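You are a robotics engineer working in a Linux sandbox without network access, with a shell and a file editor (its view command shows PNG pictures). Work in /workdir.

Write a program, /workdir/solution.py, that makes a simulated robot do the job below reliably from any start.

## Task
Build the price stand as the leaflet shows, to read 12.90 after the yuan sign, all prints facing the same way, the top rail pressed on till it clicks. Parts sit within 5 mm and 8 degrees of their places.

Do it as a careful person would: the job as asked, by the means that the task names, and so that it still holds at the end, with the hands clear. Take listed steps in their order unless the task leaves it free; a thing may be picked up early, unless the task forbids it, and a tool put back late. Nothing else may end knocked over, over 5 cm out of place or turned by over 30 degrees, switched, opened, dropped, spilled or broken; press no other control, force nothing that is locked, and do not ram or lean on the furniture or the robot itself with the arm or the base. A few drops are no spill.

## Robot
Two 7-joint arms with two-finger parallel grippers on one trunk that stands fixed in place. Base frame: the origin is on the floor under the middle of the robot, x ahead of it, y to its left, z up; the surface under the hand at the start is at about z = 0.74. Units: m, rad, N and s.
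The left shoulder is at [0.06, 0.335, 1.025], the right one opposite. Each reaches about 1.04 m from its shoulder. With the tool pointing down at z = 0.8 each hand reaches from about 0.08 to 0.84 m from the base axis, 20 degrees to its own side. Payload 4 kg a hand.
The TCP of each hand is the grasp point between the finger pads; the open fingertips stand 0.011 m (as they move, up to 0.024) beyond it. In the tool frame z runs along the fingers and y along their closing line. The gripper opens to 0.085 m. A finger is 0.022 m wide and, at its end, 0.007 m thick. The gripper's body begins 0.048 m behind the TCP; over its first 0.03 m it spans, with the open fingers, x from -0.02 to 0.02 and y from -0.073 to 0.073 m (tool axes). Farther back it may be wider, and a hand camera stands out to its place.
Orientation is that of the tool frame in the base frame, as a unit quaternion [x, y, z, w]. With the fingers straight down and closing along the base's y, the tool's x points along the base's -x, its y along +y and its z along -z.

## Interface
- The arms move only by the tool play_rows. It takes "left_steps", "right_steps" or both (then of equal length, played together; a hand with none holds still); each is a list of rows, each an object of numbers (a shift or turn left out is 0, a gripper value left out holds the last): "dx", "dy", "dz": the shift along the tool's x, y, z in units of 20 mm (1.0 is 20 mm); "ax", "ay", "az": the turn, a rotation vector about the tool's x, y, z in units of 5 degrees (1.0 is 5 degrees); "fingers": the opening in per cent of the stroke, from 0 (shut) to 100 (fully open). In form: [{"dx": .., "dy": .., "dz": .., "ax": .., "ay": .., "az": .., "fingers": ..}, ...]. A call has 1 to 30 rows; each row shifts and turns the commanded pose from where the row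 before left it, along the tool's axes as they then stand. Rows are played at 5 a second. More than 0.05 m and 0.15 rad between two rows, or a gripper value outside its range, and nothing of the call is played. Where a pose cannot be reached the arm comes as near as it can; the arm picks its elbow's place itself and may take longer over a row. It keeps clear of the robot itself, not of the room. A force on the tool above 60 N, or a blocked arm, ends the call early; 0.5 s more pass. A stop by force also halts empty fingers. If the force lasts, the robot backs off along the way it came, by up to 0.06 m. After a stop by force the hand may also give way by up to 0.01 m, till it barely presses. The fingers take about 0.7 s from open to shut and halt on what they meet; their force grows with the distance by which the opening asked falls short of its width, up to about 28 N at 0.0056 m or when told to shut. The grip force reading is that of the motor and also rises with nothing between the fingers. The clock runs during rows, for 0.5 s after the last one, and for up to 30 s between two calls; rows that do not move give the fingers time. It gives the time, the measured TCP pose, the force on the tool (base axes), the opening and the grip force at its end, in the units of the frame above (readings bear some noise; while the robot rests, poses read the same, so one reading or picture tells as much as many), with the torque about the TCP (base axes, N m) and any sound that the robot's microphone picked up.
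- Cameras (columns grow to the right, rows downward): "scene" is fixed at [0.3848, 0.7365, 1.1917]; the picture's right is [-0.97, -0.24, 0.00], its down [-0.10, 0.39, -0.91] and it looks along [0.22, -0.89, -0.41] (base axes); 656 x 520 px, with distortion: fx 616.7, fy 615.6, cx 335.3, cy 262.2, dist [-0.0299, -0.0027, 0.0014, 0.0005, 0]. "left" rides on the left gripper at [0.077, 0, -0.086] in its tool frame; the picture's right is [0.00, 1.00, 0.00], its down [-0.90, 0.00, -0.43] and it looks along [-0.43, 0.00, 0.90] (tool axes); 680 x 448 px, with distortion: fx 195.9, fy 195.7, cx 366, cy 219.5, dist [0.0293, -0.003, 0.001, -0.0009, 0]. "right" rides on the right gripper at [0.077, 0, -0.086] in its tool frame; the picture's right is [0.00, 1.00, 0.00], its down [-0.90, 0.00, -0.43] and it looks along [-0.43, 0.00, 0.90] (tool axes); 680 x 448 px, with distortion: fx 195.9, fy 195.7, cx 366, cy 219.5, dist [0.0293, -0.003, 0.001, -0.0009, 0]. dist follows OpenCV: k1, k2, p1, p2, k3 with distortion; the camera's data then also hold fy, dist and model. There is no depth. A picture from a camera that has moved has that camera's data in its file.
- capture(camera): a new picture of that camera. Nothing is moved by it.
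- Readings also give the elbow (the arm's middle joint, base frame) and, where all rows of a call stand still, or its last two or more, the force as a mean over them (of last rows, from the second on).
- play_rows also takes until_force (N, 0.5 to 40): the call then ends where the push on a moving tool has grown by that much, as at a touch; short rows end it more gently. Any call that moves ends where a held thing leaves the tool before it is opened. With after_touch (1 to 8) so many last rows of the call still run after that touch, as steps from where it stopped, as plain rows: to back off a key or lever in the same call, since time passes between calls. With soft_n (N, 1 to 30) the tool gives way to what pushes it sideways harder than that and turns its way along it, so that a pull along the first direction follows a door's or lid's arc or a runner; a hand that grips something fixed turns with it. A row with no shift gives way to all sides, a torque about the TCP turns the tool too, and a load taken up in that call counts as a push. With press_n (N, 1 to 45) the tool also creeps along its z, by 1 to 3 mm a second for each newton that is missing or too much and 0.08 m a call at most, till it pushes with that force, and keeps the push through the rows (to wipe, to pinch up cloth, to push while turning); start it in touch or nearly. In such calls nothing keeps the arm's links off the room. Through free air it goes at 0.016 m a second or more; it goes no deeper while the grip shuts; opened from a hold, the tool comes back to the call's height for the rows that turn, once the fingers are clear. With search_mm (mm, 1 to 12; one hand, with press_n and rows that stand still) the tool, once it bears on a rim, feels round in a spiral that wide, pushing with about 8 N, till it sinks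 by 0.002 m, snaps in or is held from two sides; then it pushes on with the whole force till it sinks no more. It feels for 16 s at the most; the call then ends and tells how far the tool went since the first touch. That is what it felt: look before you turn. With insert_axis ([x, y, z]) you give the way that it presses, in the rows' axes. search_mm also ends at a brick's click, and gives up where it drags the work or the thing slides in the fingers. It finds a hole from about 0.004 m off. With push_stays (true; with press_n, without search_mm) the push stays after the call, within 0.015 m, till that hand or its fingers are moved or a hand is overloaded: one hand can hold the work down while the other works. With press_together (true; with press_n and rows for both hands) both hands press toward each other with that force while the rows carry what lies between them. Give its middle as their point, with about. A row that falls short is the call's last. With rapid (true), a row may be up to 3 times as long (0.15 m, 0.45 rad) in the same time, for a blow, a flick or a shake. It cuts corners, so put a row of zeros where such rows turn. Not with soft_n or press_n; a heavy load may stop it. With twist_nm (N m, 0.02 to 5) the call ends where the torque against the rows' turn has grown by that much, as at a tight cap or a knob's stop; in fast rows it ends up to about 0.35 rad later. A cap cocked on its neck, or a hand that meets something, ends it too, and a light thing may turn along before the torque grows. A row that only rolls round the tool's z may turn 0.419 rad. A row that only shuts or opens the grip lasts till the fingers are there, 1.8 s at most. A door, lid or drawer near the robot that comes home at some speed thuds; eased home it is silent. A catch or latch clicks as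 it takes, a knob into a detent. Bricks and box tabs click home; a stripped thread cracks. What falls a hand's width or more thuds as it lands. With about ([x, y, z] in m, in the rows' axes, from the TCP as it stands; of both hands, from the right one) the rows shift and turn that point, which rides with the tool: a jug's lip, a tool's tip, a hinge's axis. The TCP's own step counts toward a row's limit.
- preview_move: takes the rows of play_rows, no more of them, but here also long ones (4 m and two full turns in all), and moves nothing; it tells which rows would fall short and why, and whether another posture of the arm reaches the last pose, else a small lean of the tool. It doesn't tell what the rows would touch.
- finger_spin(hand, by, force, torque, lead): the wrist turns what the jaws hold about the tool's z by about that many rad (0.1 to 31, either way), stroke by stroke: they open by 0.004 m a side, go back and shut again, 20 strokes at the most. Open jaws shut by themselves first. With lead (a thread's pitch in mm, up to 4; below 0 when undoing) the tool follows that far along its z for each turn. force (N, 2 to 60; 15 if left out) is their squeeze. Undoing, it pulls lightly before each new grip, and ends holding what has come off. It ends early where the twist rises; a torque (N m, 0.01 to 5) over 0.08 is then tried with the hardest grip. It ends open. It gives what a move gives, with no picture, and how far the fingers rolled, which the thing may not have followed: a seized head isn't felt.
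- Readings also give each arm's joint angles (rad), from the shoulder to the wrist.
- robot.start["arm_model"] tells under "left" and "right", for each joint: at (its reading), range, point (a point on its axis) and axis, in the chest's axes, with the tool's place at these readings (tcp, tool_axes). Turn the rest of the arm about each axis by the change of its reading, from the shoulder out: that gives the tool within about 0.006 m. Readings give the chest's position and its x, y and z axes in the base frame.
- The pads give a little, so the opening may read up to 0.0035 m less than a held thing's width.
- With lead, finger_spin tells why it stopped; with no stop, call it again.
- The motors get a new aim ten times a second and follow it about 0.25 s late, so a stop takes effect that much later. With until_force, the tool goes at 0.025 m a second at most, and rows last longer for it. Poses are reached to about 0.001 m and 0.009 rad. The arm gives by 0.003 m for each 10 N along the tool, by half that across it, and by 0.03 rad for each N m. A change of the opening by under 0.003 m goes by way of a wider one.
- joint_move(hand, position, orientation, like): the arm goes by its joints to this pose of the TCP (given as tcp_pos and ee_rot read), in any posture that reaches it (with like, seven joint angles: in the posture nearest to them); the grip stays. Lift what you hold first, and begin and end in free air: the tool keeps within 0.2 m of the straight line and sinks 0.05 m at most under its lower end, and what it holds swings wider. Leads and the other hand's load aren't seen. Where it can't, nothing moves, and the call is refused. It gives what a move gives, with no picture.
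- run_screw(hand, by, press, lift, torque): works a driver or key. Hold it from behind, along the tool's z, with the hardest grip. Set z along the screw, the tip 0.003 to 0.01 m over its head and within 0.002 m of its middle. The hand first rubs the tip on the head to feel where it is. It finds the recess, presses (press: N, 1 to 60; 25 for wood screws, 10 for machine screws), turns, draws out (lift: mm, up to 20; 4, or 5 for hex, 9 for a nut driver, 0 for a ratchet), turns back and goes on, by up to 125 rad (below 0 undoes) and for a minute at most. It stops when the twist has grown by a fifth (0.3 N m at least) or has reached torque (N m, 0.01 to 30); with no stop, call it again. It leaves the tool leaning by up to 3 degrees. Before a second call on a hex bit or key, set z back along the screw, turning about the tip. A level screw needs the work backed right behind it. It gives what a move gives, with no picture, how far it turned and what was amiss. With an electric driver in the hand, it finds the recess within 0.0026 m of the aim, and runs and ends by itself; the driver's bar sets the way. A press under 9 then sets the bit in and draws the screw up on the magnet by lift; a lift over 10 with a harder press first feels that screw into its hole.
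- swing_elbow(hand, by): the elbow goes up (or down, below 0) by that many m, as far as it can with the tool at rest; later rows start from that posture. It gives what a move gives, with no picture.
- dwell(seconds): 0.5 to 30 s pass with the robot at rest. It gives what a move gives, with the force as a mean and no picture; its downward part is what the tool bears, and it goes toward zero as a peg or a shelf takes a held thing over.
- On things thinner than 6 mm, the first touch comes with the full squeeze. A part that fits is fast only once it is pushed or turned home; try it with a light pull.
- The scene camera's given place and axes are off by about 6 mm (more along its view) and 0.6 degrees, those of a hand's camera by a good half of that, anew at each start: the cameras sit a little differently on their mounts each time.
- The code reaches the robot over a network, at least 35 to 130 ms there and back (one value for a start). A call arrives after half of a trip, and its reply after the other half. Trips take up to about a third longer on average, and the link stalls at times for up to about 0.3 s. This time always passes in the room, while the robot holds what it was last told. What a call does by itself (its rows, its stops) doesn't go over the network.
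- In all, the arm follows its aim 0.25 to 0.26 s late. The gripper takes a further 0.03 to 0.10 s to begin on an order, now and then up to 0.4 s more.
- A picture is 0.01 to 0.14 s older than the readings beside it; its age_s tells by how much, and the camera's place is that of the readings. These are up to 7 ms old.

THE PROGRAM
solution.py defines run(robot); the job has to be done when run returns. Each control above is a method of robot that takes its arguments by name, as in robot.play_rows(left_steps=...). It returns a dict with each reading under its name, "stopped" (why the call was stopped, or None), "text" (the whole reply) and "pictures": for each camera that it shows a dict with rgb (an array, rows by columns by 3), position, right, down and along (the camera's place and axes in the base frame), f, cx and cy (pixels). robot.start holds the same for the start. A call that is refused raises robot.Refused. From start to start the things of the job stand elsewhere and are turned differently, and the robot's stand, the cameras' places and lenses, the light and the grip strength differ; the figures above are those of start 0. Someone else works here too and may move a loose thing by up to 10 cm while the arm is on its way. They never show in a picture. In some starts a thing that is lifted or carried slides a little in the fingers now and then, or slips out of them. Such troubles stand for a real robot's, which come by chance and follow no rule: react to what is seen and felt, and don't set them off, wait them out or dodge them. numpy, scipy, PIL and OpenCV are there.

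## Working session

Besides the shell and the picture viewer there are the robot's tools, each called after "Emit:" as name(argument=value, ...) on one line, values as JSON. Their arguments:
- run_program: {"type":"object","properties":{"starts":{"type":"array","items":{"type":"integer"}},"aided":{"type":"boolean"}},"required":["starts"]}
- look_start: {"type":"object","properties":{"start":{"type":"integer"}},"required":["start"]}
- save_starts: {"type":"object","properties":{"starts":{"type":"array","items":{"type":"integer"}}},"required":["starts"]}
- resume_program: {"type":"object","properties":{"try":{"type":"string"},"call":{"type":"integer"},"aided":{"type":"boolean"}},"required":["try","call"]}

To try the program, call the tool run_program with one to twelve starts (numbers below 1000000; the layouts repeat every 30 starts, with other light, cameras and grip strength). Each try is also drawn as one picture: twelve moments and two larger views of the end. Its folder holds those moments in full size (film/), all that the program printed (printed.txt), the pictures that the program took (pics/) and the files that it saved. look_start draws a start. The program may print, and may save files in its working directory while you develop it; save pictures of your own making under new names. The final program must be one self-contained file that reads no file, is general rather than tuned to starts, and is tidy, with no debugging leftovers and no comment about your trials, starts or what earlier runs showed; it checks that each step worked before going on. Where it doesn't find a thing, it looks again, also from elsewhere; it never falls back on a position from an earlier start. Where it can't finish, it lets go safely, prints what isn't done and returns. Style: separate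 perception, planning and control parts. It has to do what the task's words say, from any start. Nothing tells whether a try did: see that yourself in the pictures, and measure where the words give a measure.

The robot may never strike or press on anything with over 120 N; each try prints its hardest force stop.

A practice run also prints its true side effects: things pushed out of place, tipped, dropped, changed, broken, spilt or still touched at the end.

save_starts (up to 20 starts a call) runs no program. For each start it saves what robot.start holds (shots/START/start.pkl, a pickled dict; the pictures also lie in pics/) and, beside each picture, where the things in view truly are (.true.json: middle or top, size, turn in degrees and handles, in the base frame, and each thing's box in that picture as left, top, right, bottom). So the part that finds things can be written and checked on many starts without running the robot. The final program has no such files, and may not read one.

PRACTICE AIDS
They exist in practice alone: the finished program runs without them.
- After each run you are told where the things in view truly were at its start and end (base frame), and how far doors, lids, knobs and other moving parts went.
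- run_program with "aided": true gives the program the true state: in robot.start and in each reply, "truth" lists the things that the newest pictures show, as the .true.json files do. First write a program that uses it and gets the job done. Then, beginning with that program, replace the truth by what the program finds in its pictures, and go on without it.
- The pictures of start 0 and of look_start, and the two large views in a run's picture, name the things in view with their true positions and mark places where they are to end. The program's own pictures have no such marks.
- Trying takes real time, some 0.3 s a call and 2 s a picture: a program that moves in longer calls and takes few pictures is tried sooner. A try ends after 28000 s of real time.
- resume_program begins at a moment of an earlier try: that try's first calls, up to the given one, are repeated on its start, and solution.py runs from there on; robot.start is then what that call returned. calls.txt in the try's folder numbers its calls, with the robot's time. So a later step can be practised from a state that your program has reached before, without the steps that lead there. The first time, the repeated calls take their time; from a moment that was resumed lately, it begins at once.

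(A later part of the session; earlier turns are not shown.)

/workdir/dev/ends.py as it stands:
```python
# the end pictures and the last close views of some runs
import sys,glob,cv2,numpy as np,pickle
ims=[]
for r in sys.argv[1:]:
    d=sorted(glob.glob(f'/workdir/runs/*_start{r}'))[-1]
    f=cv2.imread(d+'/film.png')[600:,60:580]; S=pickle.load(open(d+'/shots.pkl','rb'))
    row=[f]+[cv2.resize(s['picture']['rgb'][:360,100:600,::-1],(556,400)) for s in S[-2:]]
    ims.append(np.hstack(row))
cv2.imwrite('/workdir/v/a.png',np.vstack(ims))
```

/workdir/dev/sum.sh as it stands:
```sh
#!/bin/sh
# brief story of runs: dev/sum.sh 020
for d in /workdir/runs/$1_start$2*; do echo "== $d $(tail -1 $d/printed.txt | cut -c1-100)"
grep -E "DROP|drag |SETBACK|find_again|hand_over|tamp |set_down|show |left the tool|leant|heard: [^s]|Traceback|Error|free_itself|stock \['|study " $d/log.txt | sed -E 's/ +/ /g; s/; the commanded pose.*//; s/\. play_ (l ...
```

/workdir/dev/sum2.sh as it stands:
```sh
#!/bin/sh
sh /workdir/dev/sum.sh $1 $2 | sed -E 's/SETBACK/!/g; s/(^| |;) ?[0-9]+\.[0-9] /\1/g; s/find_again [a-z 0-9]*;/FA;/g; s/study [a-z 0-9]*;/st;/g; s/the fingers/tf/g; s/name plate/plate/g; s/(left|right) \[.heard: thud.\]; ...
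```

View /workdir/v/a.png

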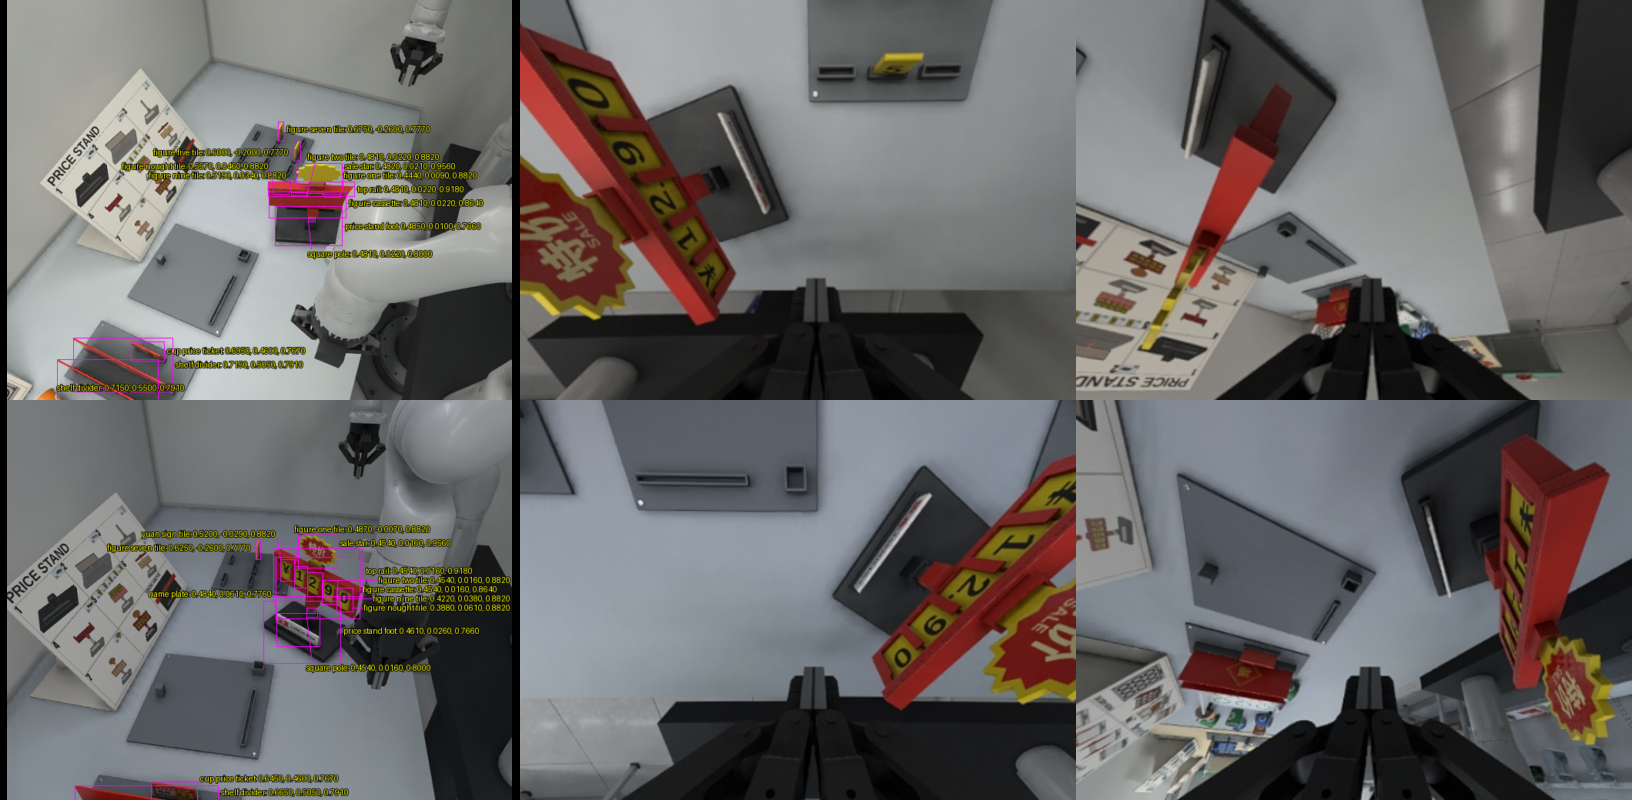

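Emit:
run_program(starts=[480,481,482,483,484,485,486,487,488,489,490,491])

```text
start 480: the program ran to its end; ended at 700 s after 457 calls; force stops 0; side effects: none; picture: runs/035_start480/film.png
truly, at the start (base frame, m): price stand foot middle [0.728, -0.066, 0.766], turned -85.0 degrees; square pole middle [0.555, 0.07, 0.788], turned -90.0 degrees; figure cassette middle [0.74, 0.16, 0.796], turned -90.0 degrees; yuan sign tile middle [0.55, -0.36, 0.777], turned -90.0 degrees; figure one tile middle [0.7, -0.24, 0.777], turned -90.0 degrees; figure two tile middle [0.625, -0.3, 0.777], turned -90.0 degrees; figure nine tile middle [0.55, -0.24, 0.777], turned -90.0 degrees; figure nought tile middle [0.625, -0.24, 0.777], turned -90.0 degrees; sale star middle [0.701, -0.345, 0.784], turned -90.0 degrees; name plate middle [0.555, 0.19, 0.764], turned -90.0 degrees; top rail middle [0.66, 0.201, 0.758], turned 69.0 degrees; figure five tile middle [0.55, -0.3, 0.777], turned -90.0 degrees; figure seven tile middle [0.625, -0.36, 0.777], turned -90.0 degrees; cup price ticket middle [0.645, 0.36, 0.767], turned -180.0 degrees; shelf divider middle [0.665, 0.405, 0.791], turned 0.0 degrees
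truly, at the end (base frame, m): price stand foot middle [0.443, -0.085, 0.766], turned -85.0 degrees; square pole middle [0.455, -0.084, 0.8], turned -85.0 degrees; figure cassette middle [0.455, -0.084, 0.864], turned -85.0 degrees; yuan sign tile middle [0.449, -0.005, 0.882], turned -85.0 degrees; figure one tile middle [0.452, -0.044, 0.882], turned -85.0 degrees; figure two tile middle [0.456, -0.083, 0.882], turned -85.0 degrees; figure nine tile middle [0.458, -0.123, 0.882], turned -85.0 degrees; figure nought tile middle [0.462, -0.163, 0.882], turned -85.0 degrees; sale star middle [0.455, -0.084, 0.956], turned -85.0 degrees; name plate middle [0.4, -0.088, 0.776], turned -85.0 degrees; top rail middle [0.455, -0.084, 0.918], turned 95.0 degrees; figure five tile middle [0.55, -0.3, 0.777], turned -90.0 degrees; figure seven tile middle [0.625, -0.36, 0.777], turned -90.0 degrees; cup price ticket middle [0.645, 0.36, 0.767], turned -180.0 degrees; shelf divider middle [0.665, 0.405, 0.791], turned 0.0 degrees; shelf divider middle [0.665, 0.45, 0.791], turned 0.0 degrees
The price stand is built.

start 481: the program ran to its end; ended at 540 s after 364 calls; force stops 0; side effects: none; picture: runs/035_start481/film.png
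truly, at the start (base frame, m): price stand foot middle [0.625, 0.008, 0.766], turned -11.0 degrees; square pole middle [0.555, 0.17, 0.788], turned -90.0 degrees; figure cassette middle [0.74, 0.26, 0.796], turned -90.0 degrees; yuan sign tile middle [0.55, -0.26, 0.777], turned -90.0 degrees; figure one tile middle [0.7, -0.14, 0.777], turned -90.0 degrees; figure two tile middle [0.625, -0.2, 0.777], turned -90.0 degrees; figure nine tile middle [0.55, -0.14, 0.777], turned -90.0 degrees; figure nought tile middle [0.625, -0.14, 0.777], turned -90.0 degrees; sale star middle [0.701, -0.245, 0.784], turned -90.0 degrees; name plate middle [0.555, 0.29, 0.764], turned -90.0 degrees; top rail middle [0.633, 0.303, 0.758], turned -73.0 degrees; figure five tile middle [0.55, -0.2, 0.777], turned -90.0 degrees; figure seven tile middle [0.625, -0.26, 0.777], turned -90.0 degrees
truly, at the end (base frame, m): price stand foot middle [0.449, 0.011, 0.766], turned -10.0 degrees; figure cassette middle [0.451, 0.022, 0.864], turned -10.0 degrees; yuan sign tile middle [0.372, 0.036, 0.882], turned -10.0 degrees; sale star middle [0.451, 0.021, 0.956], turned -10.0 degrees; name plate middle [0.441, -0.031, 0.776], turned -10.0 degrees; top rail middle [0.451, 0.022, 0.918], turned 170.0 degrees; figure five tile middle [0.55, -0.2, 0.777], turned -90.0 degrees; figure seven tile middle [0.625, -0.26, 0.777], turned -90.0 degrees; cup price ticket middle [0.645, 0.46, 0.767], turned -180.0 degrees; shelf divider middle [0.665, 0.505, 0.791], turned 0.0 degrees; shelf divider middle [0.665, 0.55, 0.791], turned 0.0 degrees
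The price stand is built.

start 482: the program ran to its end; ended at 851 s after 494 calls; force stops 0; side effects: none; picture: runs/035_start482/film.png
truly, at the start (base frame, m): price stand foot middle [0.494, -0.031, 0.766], turned 86.0 degrees; square pole middle [0.605, 0.17, 0.788], turned -90.0 degrees; figure cassette middle [0.79, 0.26, 0.796], turned -90.0 degrees; yuan sign tile middle [0.6, -0.26, 0.777], turned -90.0 degrees; figure one tile middle [0.75, -0.14, 0.777], turned -90.0 degrees; figure two tile middle [0.675, -0.2, 0.777], turned -90.0 degrees; figure nine tile middle [0.6, -0.14, 0.777], turned -90.0 degrees; figure nought tile middle [0.675, -0.14, 0.777], turned -90.0 degrees; sale star middle [0.751, -0.245, 0.784], turned -90.0 degrees; name plate middle [0.605, 0.29, 0.764], turned -90.0 degrees; top rail middle [0.581, 0.099, 0.752], turned -175.0 degrees; figure five tile middle [0.6, -0.2, 0.777], turned -90.0 degrees; figure seven tile middle [0.675, -0.26, 0.777], turned -90.0 degrees; cup price ticket middle [0.695, 0.46, 0.767], turned -180.0 degrees
truly, at the end (base frame, m): price stand foot middle [0.484, 0.009, 0.766], turned 85.0 degrees; square pole middle [0.472, 0.01, 0.8], turned -94.0 degrees; figure cassette middle [0.472, 0.01, 0.864], turned 86.0 degrees; yuan sign tile middle [0.466, -0.069, 0.882], turned 85.0 degrees; figure one tile middle [0.469, -0.03, 0.882], turned 86.0 degrees; figure two tile middle [0.472, 0.01, 0.882], turned 86.0 degrees; figure nine tile middle [0.475, 0.049, 0.882], turned 86.0 degrees; figure nought tile middle [0.478, 0.09, 0.882], turned 86.0 degrees; sale star middle [0.473, 0.01, 0.956], turned 86.0 degrees; name plate middle [0.526, 0.005, 0.776], turned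 85.0 degrees; top rail middle [0.472, 0.01, 0.918], turned 86.0 degrees; figure five tile middle [0.6, -0.2, 0.777], turned -90.0 degrees; figure seven tile middle [0.675, -0.26, 0.777], turned -90.0 degrees; cup price ticket middle [0.695, 0.46, 0.767], turned -180.0 degrees; green paper cup middle [0.605, 0.627, 0.765], turned -105.0 degrees; shelf divider middle [0.715, 0.505, 0.791], turned 0.0 degrees
The price stand is built.

start 483: the program ran to its end; ended at 573 s after 358 calls; force stops 0; side effects: none; picture: runs/035_start483/film.png
truly, at the start (base frame, m): price stand foot middle [0.68, -0.032, 0.766], turned -108.0 degrees; square pole middle [0.555, 0.12, 0.788], turned -90.0 degrees; figure cassette middle [0.74, 0.21, 0.796], turned -90.0 degrees; yuan sign tile middle [0.55, -0.31, 0.777], turned -90.0 degrees; figure one tile middle [0.7, -0.19, 0.777], turned -90.0 degrees; figure two tile middle [0.625, -0.25, 0.777], turned -90.0 degrees; figure nine tile middle [0.55, -0.19, 0.777], turned -90.0 degrees; figure nought tile middle [0.625, -0.19, 0.777], turned -90.0 degrees; sale star middle [0.701, -0.295, 0.784], turned -90.0 degrees; name plate middle [0.555, 0.24, 0.764], turned -90.0 degrees; top rail middle [0.443, -0.05, 0.752], turned 90.0 degrees; figure five tile middle [0.55, -0.25, 0.777], turned -90.0 degrees; figure seven tile middle [0.625, -0.31, 0.777], turned -90.0 degrees; cup price ticket middle [0.645, 0.41, 0.767], turned -180.0 degrees
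truly, at the end (base frame, m): price stand foot middle [0.442, -0.024, 0.766], turned -109.0 degrees; square pole middle [0.454, -0.028, 0.8], turned -109.0 degrees; figure cassette middle [0.454, -0.028, 0.864], turned -109.0 degrees; yuan sign tile middle [0.479, 0.048, 0.882], turned -109.0 degrees; figure one tile middle [0.466, 0.011, 0.882], turned -109.0 degrees; figure two tile middle [0.454, -0.027, 0.882], turned -109.0 degrees; figure nine tile middle [0.441, -0.065, 0.882], turned -109.0 degrees; figure nought tile middle [0.429, -0.103, 0.882], turned -109.0 degrees; sale star middle [0.452, -0.028, 0.956], turned -108.0 degrees; name plate middle [0.402, -0.009, 0.776], turned -109.0 degrees; top rail middle [0.454, -0.028, 0.918], turned -108.0 degrees; figure five tile middle [0.55, -0.25, 0.777], turned -90.0 degrees; figure seven tile middle [0.625, -0.31, 0.777], turned -90.0 degrees; cup price ticket middle [0.645, 0.41, 0.767], turned -180.0 degrees; green paper cup middle [0.555, 0.577, 0.765], turned -105.0 degrees; shelf divider middle [0.665, 0.455, 0.791], turned 0.0 degrees
The price stand is built.

start 484: the program ran to its end; ended at 612 s after 387 calls; force stops 0; side effects: none; picture: runs/035_start484/film.png
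truly, at the start (base frame, m): price stand foot middle [0.623, 0.017, 0.766], turned -86.0 degrees; square pole middle [0.555, 0.17, 0.788], turned -90.0 degrees; figure cassette middle [0.74, 0.26, 0.796], turned -90.0 degrees; yuan sign tile middle [0.55, -0.26, 0.777], turned -90.0 degrees; figure one tile middle [0.7, -0.14, 0.777], turned -90.0 degrees; figure two tile middle [0.625, -0.2, 0.777], turned -90.0 degrees; figure nine tile middle [0.55, -0.14, 0.777], turned -90.0 degrees; figure nought tile middle [0.625, -0.14, 0.777], turned -90.0 degrees; sale star middle [0.701, -0.245, 0.784], turned -90.0 degrees; name plate middle [0.555, 0.29, 0.764], turned -90.0 degrees; top rail middle [0.446, 0.035, 0.752], turned -104.0 degrees; figure five tile middle [0.55, -0.2, 0.777], turned -90.0 degrees; figure seven tile middle [0.625, -0.26, 0.777], turned -90.0 degrees; cup price ticket middle [0.645, 0.46, 0.767], turned -180.0 degrees; shelf divider middle [0.665, 0.505, 0.791], turned 0.0 degrees; price stand leaflet middle [0.899, 0.093, 0.873], turned -95.0 degrees
truly, at the end (base frame, m): price stand foot middle [0.446, 0.02, 0.766], turned -86.0 degrees; square pole middle [0.458, 0.021, 0.8], turned -86.0 degrees; figure cassette middle [0.458, 0.02, 0.864], turned -86.0 degrees; yuan sign tile middle [0.452, 0.101, 0.882], turned -86.0 degrees; figure one tile middle [0.455, 0.061, 0.882], turned -86.0 degrees; figure two tile middle [0.458, 0.021, 0.882], turned -86.0 degrees; figure nine tile middle [0.461, -0.019, 0.882], turned -86.0 degrees; figure nought tile middle [0.464, -0.059, 0.882], turned -86.0 degrees; sale star middle [0.46, 0.021, 0.956], turned -86.0 degrees; name plate middle [0.403, 0.017, 0.776], turned -86.0 degrees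; top rail middle [0.458, 0.02, 0.918], turned -86.0 degrees; figure five tile middle [0.55, -0.2, 0.777], turned -90.0 degrees; figure seven tile middle [0.625, -0.26, 0.777], turned -90.0 degrees; cup price ticket middle [0.645, 0.46, 0.767], turned -180.0 degrees; shelf divider middle [0.665, 0.505, 0.791], turned 0.0 degrees; shelf divider middle [0.665, 0.55, 0.791], turned 0.0 degrees
The price stand is built.

start 485: the program ran to its end; ended at 688 s after 421 calls; force stops 0; side effects: none; picture: runs/035_start485/film.png
truly, at the start (base frame, m): price stand foot middle [0.576, -0.038, 0.766], turned 97.0 degrees; square pole middle [0.555, 0.12, 0.788], turned -90.0 degrees; figure cassette middle [0.74, 0.21, 0.796], turned -90.0 degrees; yuan sign tile middle [0.55, -0.31, 0.777], turned -90.0 degrees; figure one tile middle [0.7, -0.19, 0.777], turned -90.0 degrees; figure two tile middle [0.625, -0.25, 0.777], turned -90.0 degrees; figure nine tile middle [0.55, -0.19, 0.777], turned -90.0 degrees; figure nought tile middle [0.625, -0.19, 0.777], turned -90.0 degrees; sale star middle [0.701, -0.295, 0.784], turned -90.0 degrees; name plate middle [0.555, 0.24, 0.764], turned -90.0 degrees; top rail middle [0.637, 0.209, 0.758], turned -94.0 degrees; figure five tile middle [0.55, -0.25, 0.777], turned -90.0 degrees; figure seven tile middle [0.625, -0.31, 0.777], turned -90.0 degrees; cup price ticket middle [0.645, 0.41, 0.767], turned -180.0 degrees
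truly, at the end (base frame, m): price stand foot middle [0.461, -0.031, 0.766], turned 97.0 degrees; square pole middle [0.449, -0.033, 0.8], turned -83.0 degrees; figure cassette middle [0.449, -0.033, 0.864], turned 97.0 degrees; yuan sign tile middle [0.458, -0.112, 0.882], turned 97.0 degrees; figure one tile middle [0.454, -0.072, 0.882], turned 97.0 degrees; figure two tile middle [0.449, -0.032, 0.882], turned 97.0 degrees; figure nine tile middle [0.444, 0.007, 0.882], turned 97.0 degrees; figure nought tile middle [0.44, 0.047, 0.882], turned 97.0 degrees; sale star middle [0.45, -0.032, 0.956], turned 97.0 degrees; name plate middle [0.503, -0.026, 0.776], turned 97.0 degrees; top rail middle [0.449, -0.033, 0.918], turned -83.0 degrees; figure five tile middle [0.55, -0.25, 0.777], turned -90.0 degrees; figure seven tile middle [0.625, -0.31, 0.777], turned -90.0 degrees; cup price ticket middle [0.645, 0.41, 0.767], turned -180.0 degrees; shelf divider middle [0.665, 0.455, 0.791], turned 0.0 degrees
The price stand is built.

start 486: the program ran to its end; ended at 1325 s after 758 calls; force stops 0; side effects: none; picture: runs/035_start486/film.png
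truly, at the start (base frame, m): price stand foot middle [0.499, -0.036, 0.766], turned 75.0 degrees; square pole middle [0.605, 0.12, 0.788], turned -90.0 degrees; figure cassette middle [0.79, 0.21, 0.796], turned -90.0 degrees; yuan sign tile middle [0.6, -0.31, 0.777], turned -90.0 degrees; figure one tile middle [0.75, -0.19, 0.777], turned -90.0 degrees; figure two tile middle [0.675, -0.25, 0.777], turned -90.0 degrees; figure nine tile middle [0.6, -0.19, 0.777], turned -90.0 degrees; figure nought tile middle [0.675, -0.19, 0.777], turned -90.0 degrees; sale star middle [0.751, -0.295, 0.784], turned -90.0 degrees; name plate middle [0.605, 0.24, 0.764], turned -90.0 degrees; top rail middle [0.507, 0.303, 0.752], turned -83.0 degrees; figure five tile middle [0.6, -0.25, 0.777], turned -90.0 degrees; figure seven tile middle [0.675, -0.31, 0.777], turned -90.0 degrees; cup price ticket middle [0.695, 0.41, 0.767], turned -180.0 degrees; shelf divider middle [0.715, 0.455, 0.791], turned 0.0 degrees
truly, at the end (base frame, m): price stand foot middle [0.499, -0.036, 0.766], turned 75.0 degrees; figure cassette middle [0.488, -0.033, 0.864], turned 75.0 degrees; sale star middle [0.49, -0.033, 0.956], turned 75.0 degrees; name plate middle [0.54, -0.048, 0.776], turned 75.0 degrees; top rail middle [0.488, -0.033, 0.918], turned -105.0 degrees; figure five tile middle [0.6, -0.25, 0.777], turned -90.0 degrees; figure seven tile middle [0.675, -0.31, 0.777], turned -90.0 degrees; green paper cup middle [0.605, 0.577, 0.765], turned -105.0 degrees; cup price ticket middle [0.695, 0.41, 0.767], turned -180.0 degrees; shelf divider middle [0.715, 0.455, 0.791], turned 0.0 degrees; shelf divider middle [0.715, 0.5, 0.791], turned 0.0 degrees
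The price stand is built.

start 487: the program ran to its end; ended at 523 s after 349 calls; force stops 0; side effects: none; picture: runs/035_start487/film.png
truly, at the start (base frame, m): price stand foot middle [0.621, -0.014, 0.766], turned 155.0 degrees; square pole middle [0.605, 0.17, 0.788], turned -90.0 degrees; figure cassette middle [0.79, 0.26, 0.796], turned -90.0 degrees; yuan sign tile middle [0.6, -0.26, 0.777], turned -90.0 degrees; figure one tile middle [0.75, -0.14, 0.777], turned -90.0 degrees; figure two tile middle [0.675, -0.2, 0.777], turned -90.0 degrees; figure nine tile middle [0.6, -0.14, 0.777], turned -90.0 degrees; figure nought tile middle [0.675, -0.14, 0.777], turned -90.0 degrees; sale star middle [0.751, -0.245, 0.784], turned -90.0 degrees; name plate middle [0.605, 0.29, 0.764], turned -90.0 degrees; top rail middle [0.664, 0.29, 0.758], turned -86.0 degrees; figure five tile middle [0.6, -0.2, 0.777], turned -90.0 degrees; figure seven tile middle [0.675, -0.26, 0.777], turned -90.0 degrees; cup price ticket middle [0.695, 0.46, 0.767], turned -180.0 degrees; shelf divider middle [0.715, 0.505, 0.791], turned 0.0 degrees; shelf divider middle [0.715, 0.55, 0.791], turned 0.0 degrees
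truly, at the end (base frame, m): price stand foot middle [0.484, 0.027, 0.766], turned 153.0 degrees; square pole middle [0.478, 0.017, 0.8], turned -117.0 degrees; figure cassette middle [0.478, 0.017, 0.864], turned 153.0 degrees; yuan sign tile middle [0.55, -0.02, 0.882], turned 153.0 degrees; figure one tile middle [0.514, -0.002, 0.882], turned 153.0 degrees; figure two tile middle [0.478, 0.017, 0.882], turned 153.0 degrees; figure nine tile middle [0.443, 0.035, 0.882], turned 153.0 degrees; figure nought tile middle [0.407, 0.054, 0.882], turned 153.0 degrees; sale star middle [0.478, 0.017, 0.956], turned 152.0 degrees; name plate middle [0.503, 0.065, 0.776], turned 153.0 degrees; top rail middle [0.478, 0.017, 0.918], turned 153.0 degrees; figure five tile middle [0.6, -0.2, 0.777], turned -90.0 degrees; figure seven tile middle [0.675, -0.26, 0.777], turned -90.0 degrees; cup price ticket middle [0.695, 0.46, 0.767], turned -180.0 degrees; green paper cup middle [0.605, 0.627, 0.765], turned -105.0 degrees; shelf divider middle [0.715, 0.505, 0.791], turned 0.0 degrees
The price stand is built.

start 488: the program ran to its end; ended at 482 s after 328 calls; force stops 0; side effects: none; picture: runs/035_start488/film.png
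truly, at the start (base frame, m): price stand foot middle [0.525, 0.021, 0.766], turned -74.0 degrees; square pole middle [0.605, 0.17, 0.788], turned -90.0 degrees; figure cassette middle [0.79, 0.26, 0.796], turned -90.0 degrees; yuan sign tile middle [0.6, -0.26, 0.777], turned -90.0 degrees; figure one tile middle [0.75, -0.14, 0.777], turned -90.0 degrees; figure two tile middle [0.675, -0.2, 0.777], turned -90.0 degrees; figure nine tile middle [0.6, -0.14, 0.777], turned -90.0 degrees; figure nought tile middle [0.675, -0.14, 0.777], turned -90.0 degrees; sale star middle [0.751, -0.245, 0.784], turned -90.0 degrees; name plate middle [0.605, 0.29, 0.764], turned -90.0 degrees; top rail middle [0.503, 0.34, 0.752], turned 82.0 degrees; figure five tile middle [0.6, -0.2, 0.777], turned -90.0 degrees; figure seven tile middle [0.675, -0.26, 0.777], turned -90.0 degrees; cup price ticket middle [0.695, 0.46, 0.767], turned -180.0 degrees; shelf divider middle [0.715, 0.505, 0.791], turned 0.0 degrees
truly, at the end (base frame, m): price stand foot middle [0.466, 0.019, 0.766], turned -73.0 degrees; square pole middle [0.477, 0.022, 0.8], turned -73.0 degrees; figure cassette middle [0.477, 0.022, 0.864], turned -73.0 degrees; yuan sign tile middle [0.454, 0.099, 0.882], turned -73.0 degrees; figure one tile middle [0.465, 0.061, 0.882], turned -73.0 degrees; figure two tile middle [0.477, 0.023, 0.882], turned -73.0 degrees; figure nine tile middle [0.489, -0.016, 0.882], turned -72.0 degrees; figure nought tile middle [0.501, -0.054, 0.882], turned -73.0 degrees; sale star middle [0.477, 0.022, 0.956], turned -73.0 degrees; name plate middle [0.424, 0.007, 0.776], turned -73.0 degrees; top rail middle [0.477, 0.022, 0.918], turned 107.0 degrees; figure five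 tile middle [0.6, -0.2, 0.777], turned -90.0 degrees; figure seven tile middle [0.675, -0.26, 0.777], turned -90.0 degrees; cup price ticket middle [0.695, 0.46, 0.767], turned -180.0 degrees; green paper cup middle [0.605, 0.627, 0.765], turned -105.0 degrees; shelf divider middle [0.715, 0.505, 0.791], turned 0.0 degrees
The price stand is built.

start 489: the program ran to its end; ended at 547 s after 348 calls; force stops 0; side effects: none; picture: runs/035_start489/film.png
truly, at the start (base frame, m): price stand foot middle [0.421, 0.019, 0.766], turned 144.0 degrees; square pole middle [0.555, 0.17, 0.788], turned -90.0 degrees; figure cassette middle [0.74, 0.26, 0.796], turned -90.0 degrees; yuan sign tile middle [0.55, -0.26, 0.777], turned -90.0 degrees; figure one tile middle [0.7, -0.14, 0.777], turned -90.0 degrees; figure two tile middle [0.625, -0.2, 0.777], turned -90.0 degrees; figure nine tile middle [0.55, -0.14, 0.777], turned -90.0 degrees; figure nought tile middle [0.625, -0.14, 0.777], turned -90.0 degrees; sale star middle [0.701, -0.245, 0.784], turned -90.0 degrees; name plate middle [0.555, 0.29, 0.764], turned -90.0 degrees; top rail middle [0.649, 0.084, 0.756], turned 91.0 degrees; figure five tile middle [0.55, -0.2, 0.777], turned -90.0 degrees; figure seven tile middle [0.625, -0.26, 0.777], turned -90.0 degrees; cup price ticket middle [0.645, 0.46, 0.767], turned -180.0 degrees; shelf divider middle [0.665, 0.505, 0.791], turned 0.0 degrees; shelf divider middle [0.665, 0.55, 0.791], turned 0.0 degrees
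truly, at the end (base frame, m): price stand foot middle [0.421, 0.019, 0.766], turned 144.0 degrees; square pole middle [0.413, 0.009, 0.8], turned -126.0 degrees; figure cassette middle [0.414, 0.009, 0.864], turned 144.0 degrees; yuan sign tile middle [0.478, -0.038, 0.882], turned 144.0 degrees; figure one tile middle [0.446, -0.014, 0.882], turned 144.0 degrees; figure two tile middle [0.413, 0.01, 0.882], turned 144.0 degrees; figure nine tile middle [0.382, 0.033, 0.882], turned 144.0 degrees; figure nought tile middle [0.349, 0.057, 0.882], turned 144.0 degrees; sale star middle [0.415, 0.01, 0.956], turned 143.0 degrees; name plate middle [0.446, 0.053, 0.776], turned 144.0 degrees; top rail middle [0.414, 0.009, 0.918], turned 144.0 degrees; figure five tile middle [0.55, -0.2, 0.777], turned -90.0 degrees; figure seven tile middle [0.625, -0.26, 0.777], turned -90.0 degrees; cup price ticket middle [0.645, 0.46, 0.767], turned -180.0 degrees; shelf divider middle [0.665, 0.505, 0.791], turned 0.0 degrees; green paper cup middle [0.555, 0.627, 0.765], turned -105.0 degrees
The price stand is built.

start 490: the program ran to its end; ended at 604 s after 399 calls; force stops 0; side effects: none; picture: runs/035_start490/film.png
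truly, at the start (base frame, m): price stand foot middle [0.543, -0.027, 0.766], turned -176.0 degrees; square pole middle [0.555, 0.17, 0.788], turned -90.0 degrees; figure cassette middle [0.74, 0.26, 0.796], turned -90.0 degrees; yuan sign tile middle [0.55, -0.26, 0.777], turned -90.0 degrees; figure one tile middle [0.7, -0.14, 0.777], turned -90.0 degrees; figure two tile middle [0.625, -0.2, 0.777], turned -90.0 degrees; figure nine tile middle [0.55, -0.14, 0.777], turned -90.0 degrees; figure nought tile middle [0.625, -0.14, 0.777], turned -90.0 degrees; sale star middle [0.701, -0.245, 0.784], turned -90.0 degrees; name plate middle [0.555, 0.29, 0.764], turned -90.0 degrees; top rail middle [0.729, 0.038, 0.752], turned -54.0 degrees; figure five tile middle [0.55, -0.2, 0.777], turned -90.0 degrees; figure seven tile middle [0.625, -0.26, 0.777], turned -90.0 degrees; cup price ticket middle [0.645, 0.46, 0.767], turned -180.0 degrees; shelf divider middle [0.665, 0.505, 0.791], turned 0.0 degrees
truly, at the end (base frame, m): price stand foot middle [0.426, -0.008, 0.766], turned -173.0 degrees; square pole middle [0.427, -0.02, 0.8], turned -83.0 degrees; figure cassette middle [0.428, -0.02, 0.864], turned -174.0 degrees; yuan sign tile middle [0.507, -0.011, 0.882], turned -174.0 degrees; figure one tile middle [0.467, -0.016, 0.882], turned -174.0 degrees; figure two tile middle [0.428, -0.019, 0.882], turned -174.0 degrees; figure nine tile middle [0.388, -0.024, 0.882], turned -174.0 degrees; figure nought tile middle [0.348, -0.028, 0.882], turned -174.0 degrees; sale star middle [0.428, -0.02, 0.956], turned -174.0 degrees; name plate middle [0.421, 0.034, 0.776], turned -173.0 degrees; top rail middle [0.428, -0.02, 0.918], turned -174.0 degrees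; figure five tile middle [0.55, -0.2, 0.777], turned -90.0 degrees; figure seven tile middle [0.625, -0.26, 0.777], turned -90.0 degrees; cup price ticket middle [0.645, 0.46, 0.767], turned -180.0 degrees; shelf divider middle [0.665, 0.505, 0.791], turned 0.0 degrees
The price stand is built.

start 491: the program ran to its end; ended at 539 s after 331 calls; force stops 0; side effects: none; picture: runs/035_start491/film.png
truly, at the start (base frame, m): price stand foot middle [0.625, -0.051, 0.766], turned 75.0 degrees; square pole middle [0.605, 0.12, 0.788], turned -90.0 degrees; figure cassette middle [0.79, 0.21, 0.796], turned -90.0 degrees; yuan sign tile middle [0.6, -0.31, 0.777], turned -90.0 degrees; figure one tile middle [0.75, -0.19, 0.777], turned -90.0 degrees; figure two tile middle [0.675, -0.25, 0.777], turned -90.0 degrees; figure nine tile middle [0.6, -0.19, 0.777], turned -90.0 degrees; figure nought tile middle [0.675, -0.19, 0.777], turned -90.0 degrees; sale star middle [0.751, -0.295, 0.784], turned -90.0 degrees; name plate middle [0.605, 0.24, 0.764], turned -90.0 degrees; top rail middle [0.697, 0.263, 0.758], turned 70.0 degrees; figure five tile middle [0.6, -0.25, 0.777], turned -90.0 degrees; figure seven tile middle [0.675, -0.31, 0.777], turned -90.0 degrees; cup price ticket middle [0.695, 0.41, 0.767], turned -180.0 degrees; shelf divider middle [0.715, 0.455, 0.791], turned 0.0 degrees; shelf divider middle [0.715, 0.5, 0.791], turned 0.0 degrees
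truly, at the end (base frame, m): price stand foot middle [0.493, -0.029, 0.766], turned 76.0 degrees; square pole middle [0.481, -0.026, 0.8], turned -104.0 degrees; figure cassette middle [0.481, -0.026, 0.864], turned 76.0 degrees; yuan sign tile middle [0.462, -0.104, 0.882], turned 76.0 degrees; figure one tile middle [0.472, -0.065, 0.882], turned 76.0 degrees; figure two tile middle [0.481, -0.027, 0.882], turned 76.0 degrees; figure nine tile middle [0.491, 0.012, 0.882], turned 76.0 degrees; figure nought tile middle [0.501, 0.051, 0.882], turned 76.0 degrees; sale star middle [0.483, -0.027, 0.956], turned 76.0 degrees; name plate middle [0.534, -0.04, 0.776], turned 76.0 degrees; top rail middle [0.481, -0.026, 0.918], turned 76.0 degrees; figure five tile middle [0.6, -0.25, 0.777], turned -90.0 degrees; figure seven tile middle [0.675, -0.31, 0.777], turned -90.0 degrees; cup price ticket middle [0.695, 0.41, 0.767], turned -180.0 degrees; shelf divider middle [0.715, 0.455, 0.791], turned 0.0 degrees; shelf divider middle [0.715, 0.5, 0.791], turned 0.0 degrees
The price stand is built.
```

```bash
cd /workdir && cp -r src /tmp/src_034; sh dev/sum2.sh 035 "" 900 | cut -c1-300
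```

```text
== 035_start480 The price stand is built.
st;right ['heard: thud', 'stopped in row 10 (right hand): the held thing left the tool;!fell;FA;st;hand_over right;left  the held thing left the tool;!fell;FA;st;
== 035_start481 The price stand is built.
st;
== 035_start482 The price stand is built.
set_down left ;st;!fell;FA;left  the held thing left the tool;st;! tf didn't close on the tile 1;FA;st;hand_over right;show right;right ['heard: thud', 'stopped in row 14 (right hand): the held thing left the tool;!fell;FA;st;hand_over right;
== 035_start483 The price stand is built.
set_down left ;st;
== 035_start484 The price stand is built.
set_down left ;st;left  the held thing left the tool;!fell;FA;st;FA;right  the held thing left the tool;st;
== 035_start485 The price stand is built.
st;right  the held thing left the tool;!fell;FA;st;hand_over right;FA;right  the held thing left the tool;st;
== 035_start486 The price stand is built.
left  the held thing left the tool;!fell;FA;st;hand_over left;left  the held thing left the tool;!fell;FA;st;left  the held thing left the tool;! the left arm was stopped: stopped in row 1 (left hand): the held thing left the tool;free_itself left;FA;st;hand_over left;left  the held thing left the t
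== 035_start487 The price stand is built.
st;
== 035_start488 The price stand is built.
st;
== 035_start489 The price stand is built.
left  the held thing left the tool;!fell;FA;st;! the star has shifted in tf;
== 035_start490 The price stand is built.
st;! the foot isn't where it was;FA;st;st;st;
== 035_start491 The price stand is built.
st;
```

```bash
cd /workdir && python3 dev/ends.py 481 486 && echo ok; grep -n -E "do_step|left the tool|  !|hand_over|show |close_on|set_down|drag|free_itself|find_again|tamp" runs/035_start486/log.txt | cut -c1-150 | head -90
```

```text
ok
33:  41.9  do_step  foot
34:  41.9  do_step  name plate
39:  75.1      close_on left name plate grasp(left w4 o24 (0.0 0.0 39.3|180.0 0.0 180.0))
44:  89.8      . play_ left {} [509.3 136.5 829.6] 0.0001 [-0.2, -0.2, 0.5]  ['stopped in row 3 (left hand): the held thing left the tool; the command
47:  91.3    find_again  name plate
60: 118.2      close_on left name plate grasp(left w36 o56 (-34.0 -21.7 18.0|90.0 0.0 180.0))
65: 127.5    hand_over  left
66: 129.4      . play_ left {} [530.4 132.1 806.7] 0.0001 [1.1, 1.5, -0.3]  ['stopped in row 4 (left hand): the held thing left the tool; the commande
69: 130.9    find_again  name plate
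81: 156.3      close_on left name plate grasp(left w36 o56 (-34.0 -21.7 18.0|90.0 0.0 180.0))
85: 165.8        . play_ left {} [519.  130.8 770.1] 0.0001 [-0.5, 0.4, 0.6]  ['stopped in row 1 (left hand): the held thing left the tool; the comman
86: 165.8        SETBACK the left arm was stopped: stopped in row 1 (left hand): the held thing left the tool; the commanded pose is now the measured 
87: 167.3    free_itself left
90: 176.2    find_again  name plate
102: 208.4      close_on left name plate grasp(left w36 o56 (-34.0 -21.7 18.0|90.0 0.0 180.0))
107: 217.2    hand_over  left
108: 221.5      . play_ left {} [492.4 122.2 850.8] 0.0002 [0.0, 0.2, 0.3]  ['stopped in row 14 (left hand): the held thing left the tool; the command
111: 223.1    find_again  name plate
123: 254.0      close_on left name plate grasp(left w36 o56 (-34.0 -21.7 18.0|90.0 0.0 180.0))
128: 265.3    hand_over  left
133: 277.1      close_on right name plate grasp(right w4 o20 (25.0 0.0 39.3|180.0 0.0 180.0))
136: 285.3        . play_ right {} [456.2  78.9 885.2] 0.004 [0.0, -0.2, 0.5]  ['stopped in row 1 (left hand): the held thing left the tool; the comma
138: 286.8    find_again  name plate
199: 523.8      close_on left name plate grasp(left w4 o24 (-25.0 0.0 39.3|180.0 0.0 0.0))
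220: 556.3  do_step  pole
224: 561.8      close_on left pole grasp(left w16 o36 (0.0 0.0 74.1|180.0 0.0 0.0))
229: 574.0      . play_ left {} [495.2 -22.3 890.8] 0.0001 [-1.5, -1.5, 0.9]  ['stopped in row 6 (left hand): the held thing left the tool; the comman
232: 575.6    find_again  pole
269: 703.4      close_on left pole grasp(left w16 o36 (0.0 -18.0 75.0|180.0 45.0 -90.0))
278: 725.0    hand_over  left
285: 747.2      close_on right pole grasp(right w16 o32 (0.0 -18.0 75.0|180.0 45.0 -90.0))
322: 836.3  do_step  cassette
327: 849.2      close_on left cassette grasp(left w50 o70 (0.0 -14.6 63.0|180.0 -15.0 90.0))
352: 889.8  do_step  tile yuan
357: 906.9      close_on right tile yuan grasp(right w5 o25 (0.0 0.0 69.3|180.0 0.0 0.0))
377: 940.8  do_step  tile 1
381: 947.0      close_on right tile 1 grasp(right w5 o25 (0.0 0.0 69.3|180.0 0.0 0.0))
397: 975.9  do_step  tile 2
401: 982.1      close_on right tile 2 grasp(right w5 o25 (0.0 0.0 69.3|180.0 0.0 0.0))
417:1014.5  do_step  tile 9
422:1022.3      close_on right tile 9 grasp(right w5 o25 (0.0 0.0 69.3|180.0 0.0 0.0))
438:1052.5  do_step  tile 0
442:1058.8      close_on right tile 0 grasp(right w5 o25 (0.0 0.0 69.3|180.0 0.0 0.0))
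458:1086.9  do_step  top rail
463:1096.1      close_on left top rail grasp(left w20 o40 (0.0 0.0 25.9|180.0 0.0 180.0))
484:1127.6  do_step  star
489:1142.6      close_on right star grasp(right w4 o24 (0.0 0.0 68.3|180.0 0.0 0.0))
497:1157.0    find_again  star
498:1158.0      . play_ right {} [ 583.8 -127.3  972.5] 0.0 [1.5, -2.0, -0.7]  ['stopped in row 1 (right hand): the held thing left the tool; the comm
515:1195.5      close_on right star grasp(right w30 o50 (0.0 -22.1 8.0|-90.0 -90.0 0.0))
520:1202.8    hand_over  right
521:1203.9      . play_ right {} [ 614.3 -120.8  794.5] 0.0001 [0.4, 0.4, 1.0]  ['stopped in row 1 (right hand): the held thing left the tool; the com
524:1205.4    find_again  star
535:1233.8      close_on right star grasp(right w30 o50 (0.0 -22.1 8.0|-90.0 -90.0 0.0))
540:1244.9    hand_over  right
546:1258.3      close_on left star grasp(left w4 o20 (0.0 0.0 68.3|180.0 0.0 0.0))
```

View /workdir/v/a.png

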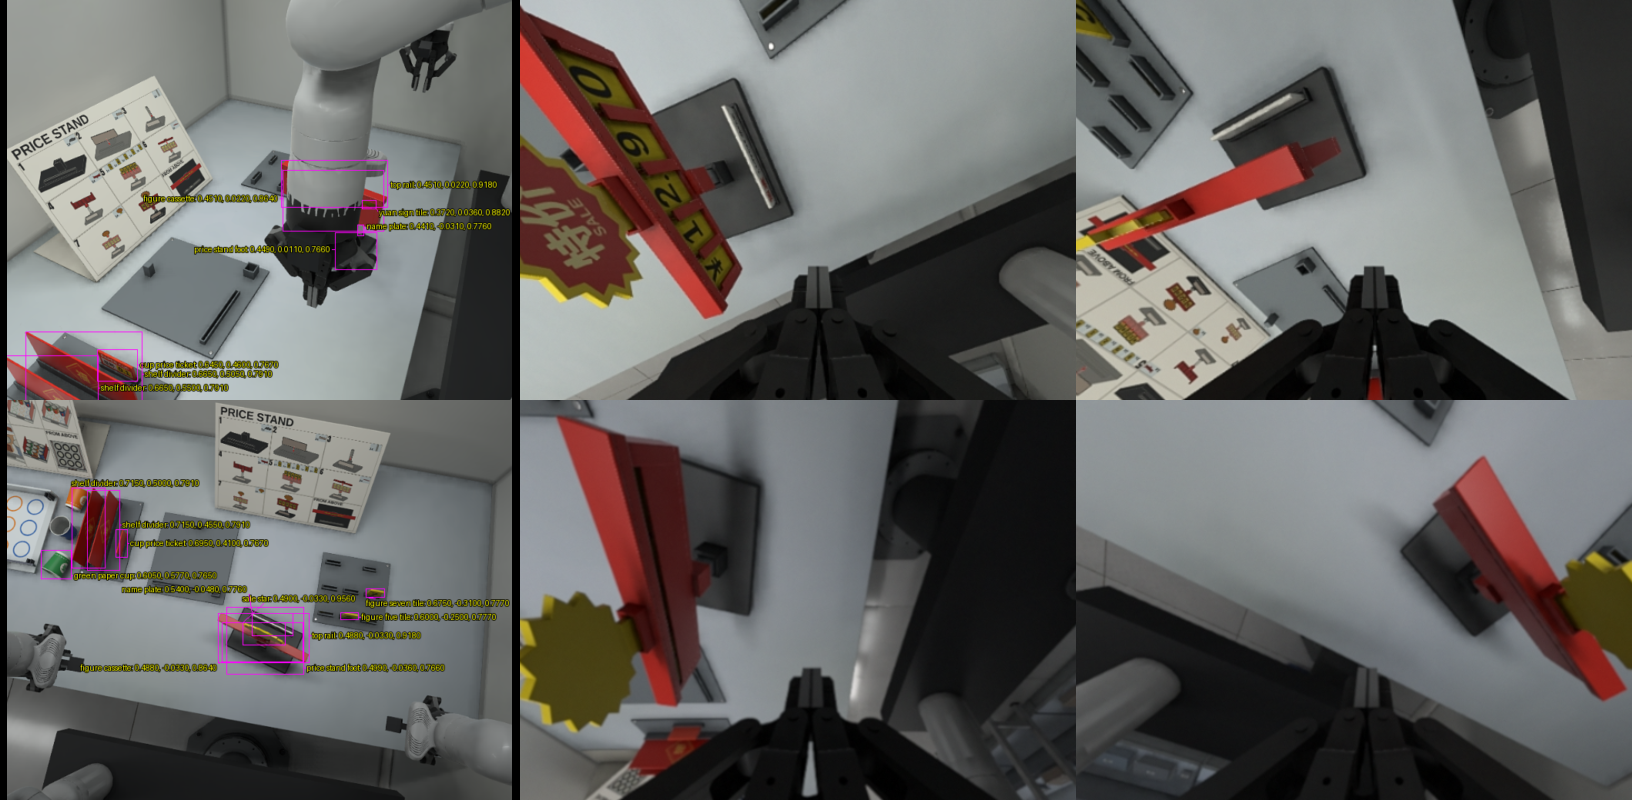

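```bash
cd /workdir && sed -n 126,222p runs/035_start486/log.txt | cut -c1-230 | grep -v "NO WAY" | head -75
```

```text
 261.6        . play_ left {'until_force': 2.5} [493.8 133.  762.2] 0.056 [0.0, -0.7, 1.5]  []
 264.0        . play_ left {} [493.6 133.  765.6] 0.0358 [-0.2, -0.4, 2.7]  []
 265.3    hand_over  left
 268.7      go left [ 493.  123.  849.  -48.   28. -150.] j67 [ 72. -18.] ey 0.4247
 274.5      go right [505.  26. 920.  49.  44. 171.] j67 [ 93. -17.] ey -0.2979
 274.5      load name plate [39, 40] sup 0.87 slid (0.5 -0.1 0.2|-0.3 -0.4 0.5)  off seat (128.8 128.6 95.2|-55.7 -44.8 121.3)
 277.1      load name plate [41, 42] sup 0.84 slid (-0.1 -0.2 0.2|-0.5 -0.0 -0.1)  off seat (128.7 128.5 95.3|-56.1 -44.9 121.2)
 277.1      close_on right name plate grasp(right w4 o20 (25.0 0.0 39.3|180.0 0.0 180.0))
 279.5        . play_ right {'until_force': 8} [475.4  58.2 898.4] 0.02 [0.5, -0.5, 0.5]  []
 284.1        . play_ right {'until_force': 5} [456.3  80.4 886.4] 0.02 [0.1, 0.5, 0.0]  []
 285.3        . play_ right {} [456.2  78.9 885.2] 0.004 [0.0, -0.2, 0.5]  ['stopped in row 1 (left hand): the held thing left the tool; the commanded pose is now the measured one']
 285.3        SETBACK the name plate left the fingers
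 286.8    find_again  name plate
 294.7      go right [ 360. -370. 1000.   -0.   -0.  -90.] j67 [63. 98.] ey -0.3484
 298.9      go left [430. 246. 908.   0.   0. 180.] j67 [ 49. -21.] ey 0.3305
 301.5      go left [362.  -7. 908.   0.   0. 150.] j67 [ 56. -31.] ey 0.2227
 304.6      go left [ 538.  -20.  911.   -8.   13. -150.] j67 [ 82. -62.] ey 0.2006
 304.6      study  name plate (604.6 -180.7 808.8|-1.3 2.7 -90.5)
 308.6        go right [ 543. -271.  893.   -0.   -0.  -60.] j67 [57. 98.] ey -0.3831
 310.8        go right [ 703. -228.  893.   -0.    0.  -90.] j67 [79. 74.] ey -0.3162
 314.7        go right [ 559. -294.  866.   15.    0.  180.] j67 [54. 13.] ey -0.3766
 314.7        way round name plate [46, 47, 48] (667.5 -266.4 809.8|-2.1 0.6 89.7) lead 0.0 sup 0.43
 314.7      study  name plate (603.5 -218.6 797.0|27.6 82.8 116.9)
 326.4        go right [ 558. -299.  865.    0.    0.  180.] j67 [52. -1.] ey -0.3098
 333.1        go left [ 360.  370. 1000.    0.   -0.   90.] j67 [64. 93.] ey 0.3612
 335.0        go right [ 558. -103.  865.    0.    0.  180.] j67 [ 58. -22.] ey -0.211
 338.1        go right [ 675. -128.  875.   13.    8.  120.] j67 [ 84. -65.] ey -0.2437
 338.1        way round name plate [49, 50, 51] (666.7 -254.1 808.8|1.7 -0.0 -90.1) lead 0.0 sup 0.50
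 338.1      survey  False
 356.3        go right [ 360. -370. 1000.   -0.   -0.  -90.] j67 [64. 97.] ey -0.3426
 359.9        go left [500. 200. 950.   8. -29.  15.] j67 [46. 84.] ey 0.3505
 362.9        . swing left {} [629.8 170.6 950.3] 0.0852 [-0.7, 0.1, 0.3] [0.3001, 0.3208, 1.3701] []
 362.9        go left [630. 170. 950.   5. -19.  15.] j67 [ 54. 118.] ey 0.3208
 366.3        go left [600. 120. 950.   0.  -0.  90.] j67 [75. 60.] ey 0.2768
 369.6        go left [520. 200. 950.  -0. -10. 180.] j67 [ 50. -19.] ey 0.2802
 374.1        go left [470.  80. 950. -25.   0.  90.] j67 [46. 76.] ey 0.3554
 377.5        go left [ 360.  370. 1000.    0.   -0.   90.] j67 [64. 96.] ey 0.3491
 381.1        . play_ right {} [ 500.  -199.6  949.3] 0.0853 [0.2, -0.5, 0.5]  ['heard: thud']
 381.1        go right [ 500. -200.  950.   -8.  -29.  -15.] j67 [37. 92.] ey -0.3126
 382.8        go right [ 630. -170.  950.   -5.  -19.  -15.] j67 [ 54. 119.] ey -0.3167
 386.2        go right [ 600. -120.  950.   -0.   -0.  -90.] j67 [75. 61.] ey -0.2733
 389.5        go right [ 520. -200.  950.    0.  -10. -180.] j67 [ 49. -18.] ey -0.278
 394.0        go right [470. -80. 950.  25.   0. -90.] j67 [47. 76.] ey -0.36
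 394.0      study  name plate (764.2 -213.2 757.2|2.0 -17.7 115.8)
 426.6        go right [ 705. -287.  862.  -15.   -0.  -60.] j67 [ 79. 101.] ey -0.2964
 431.5        go right [ 721. -316.  841.    0.    0.  180.] j67 [72.  2.] ey -0.3156
 434.5        go right [ 714. -108.  811.  -13.   -8.  180.] j67 [ 71. -25.] ey -0.1451
 434.5        way round name plate [62, 63, 64] (698.8 -283.8 808.0|-120.5 80.3 -79.4) lead 0.8 sup 0.18
 434.5      study  name plate (542.9 -46.2 752.5|-1.5 -0.0 74.5)
 445.4        go right [ 496. -144.  837.    0.    0.  180.] j67 [ 45. -18.] ey -0.2218
 447.4        go right [ 453.   16.  837.   -0.    0. -150.] j67 [ 52. -12.] ey -0.1519
 452.9        go right [ 499. -134.  851.  -15.  -26.  -30.] j67 [39. 61.] ey -0.196
 452.9        way round name plate [65, 66, 67] (541.1 -49.7 785.4|-177.8 0.7 -105.4) lead 0.0 sup 0.31
 452.9      survey  True
 469.4        go right [ 360. -370. 1000.   -0.   -0.  -90.] j67 [64. 98.] ey -0.3401
 473.4        go left [400. 150. 970.   6. -24.  15.] j67 [49. 89.] ey 0.3274
 476.7        go left [620. 280. 950.  17. -10.  60.] j67 [69. 83.] ey 0.3344
 479.7        go left [400. 300. 970.   0.   0. 120.] j67 [59. 48.] ey 0.3561
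 481.5        go left [ 360.  370. 1000.    0.   -0.   90.] j67 [64. 95.] ey 0.3505
 485.6        go right [ 400. -150.  970.   -6.  -24.  -15.] j67 [46. 93.] ey -0.3144
 488.9        go right [ 620. -280.  950.  -17.  -10.  -60.] j67 [64. 89.] ey -0.2986
 491.9        go right [ 400. -300.  970.   -0.    0. -120.] j67 [59. 54.] ey -0.3378
 491.9      study  name plate (354.0 -344.5 740.3|4.4 0.3 89.0)
 502.4        go right [ 427. -417.  834.  -13.    8. -120.] j67 [45. 50.] ey -0.3402
 504.5        go right [ 280. -351.  860.  -26.   15.  -90.] j67 [54. 48.] ey -0.2868
 510.9        go right [ 265. -364.  845.    8.   13.  120.] j67 [ 44. -28.] ey -0.3248
 510.9        way round name plate [74, 75, 76] (357.7 -344.5 740.6|0.2 0.1 -91.2) lead 0.5 sup 0.88
 510.9    take_hold  name plate
 517.3      go right [ 593. -247.  917.   26.   15. -150.] j67 [87. 38.] ey -0.3765
 523.8      go left [ 358. -320.  820.    0.   -0.   89.] j67 [87. 20.] ey -0.0231
 523.8      confirm name plate [77] sup 0.82 moved (-1.8 -0.7 -0.0|0.0 -0.0 -0.0) 
 523.8      close_on left name plate grasp(left w4 o24 (-25.0 0.0 39.3|180.0 0.0 0.0))
 525.5        . play_ left {'until_force': 8} [ 357.2 -318.8  811.1] 0.0243 [0.5, 0.0, -0.6]  []
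 528.2        . play_ left {'until_force': 5} [ 358.3 -318.3  779.7] 0.0243 [-1.0, 0.6, -0.2]  []
 529.3        . play_ left {} [ 357.4 -319.5  780.6] 0.004 [0.0, -0.2, 0.2]  []
```

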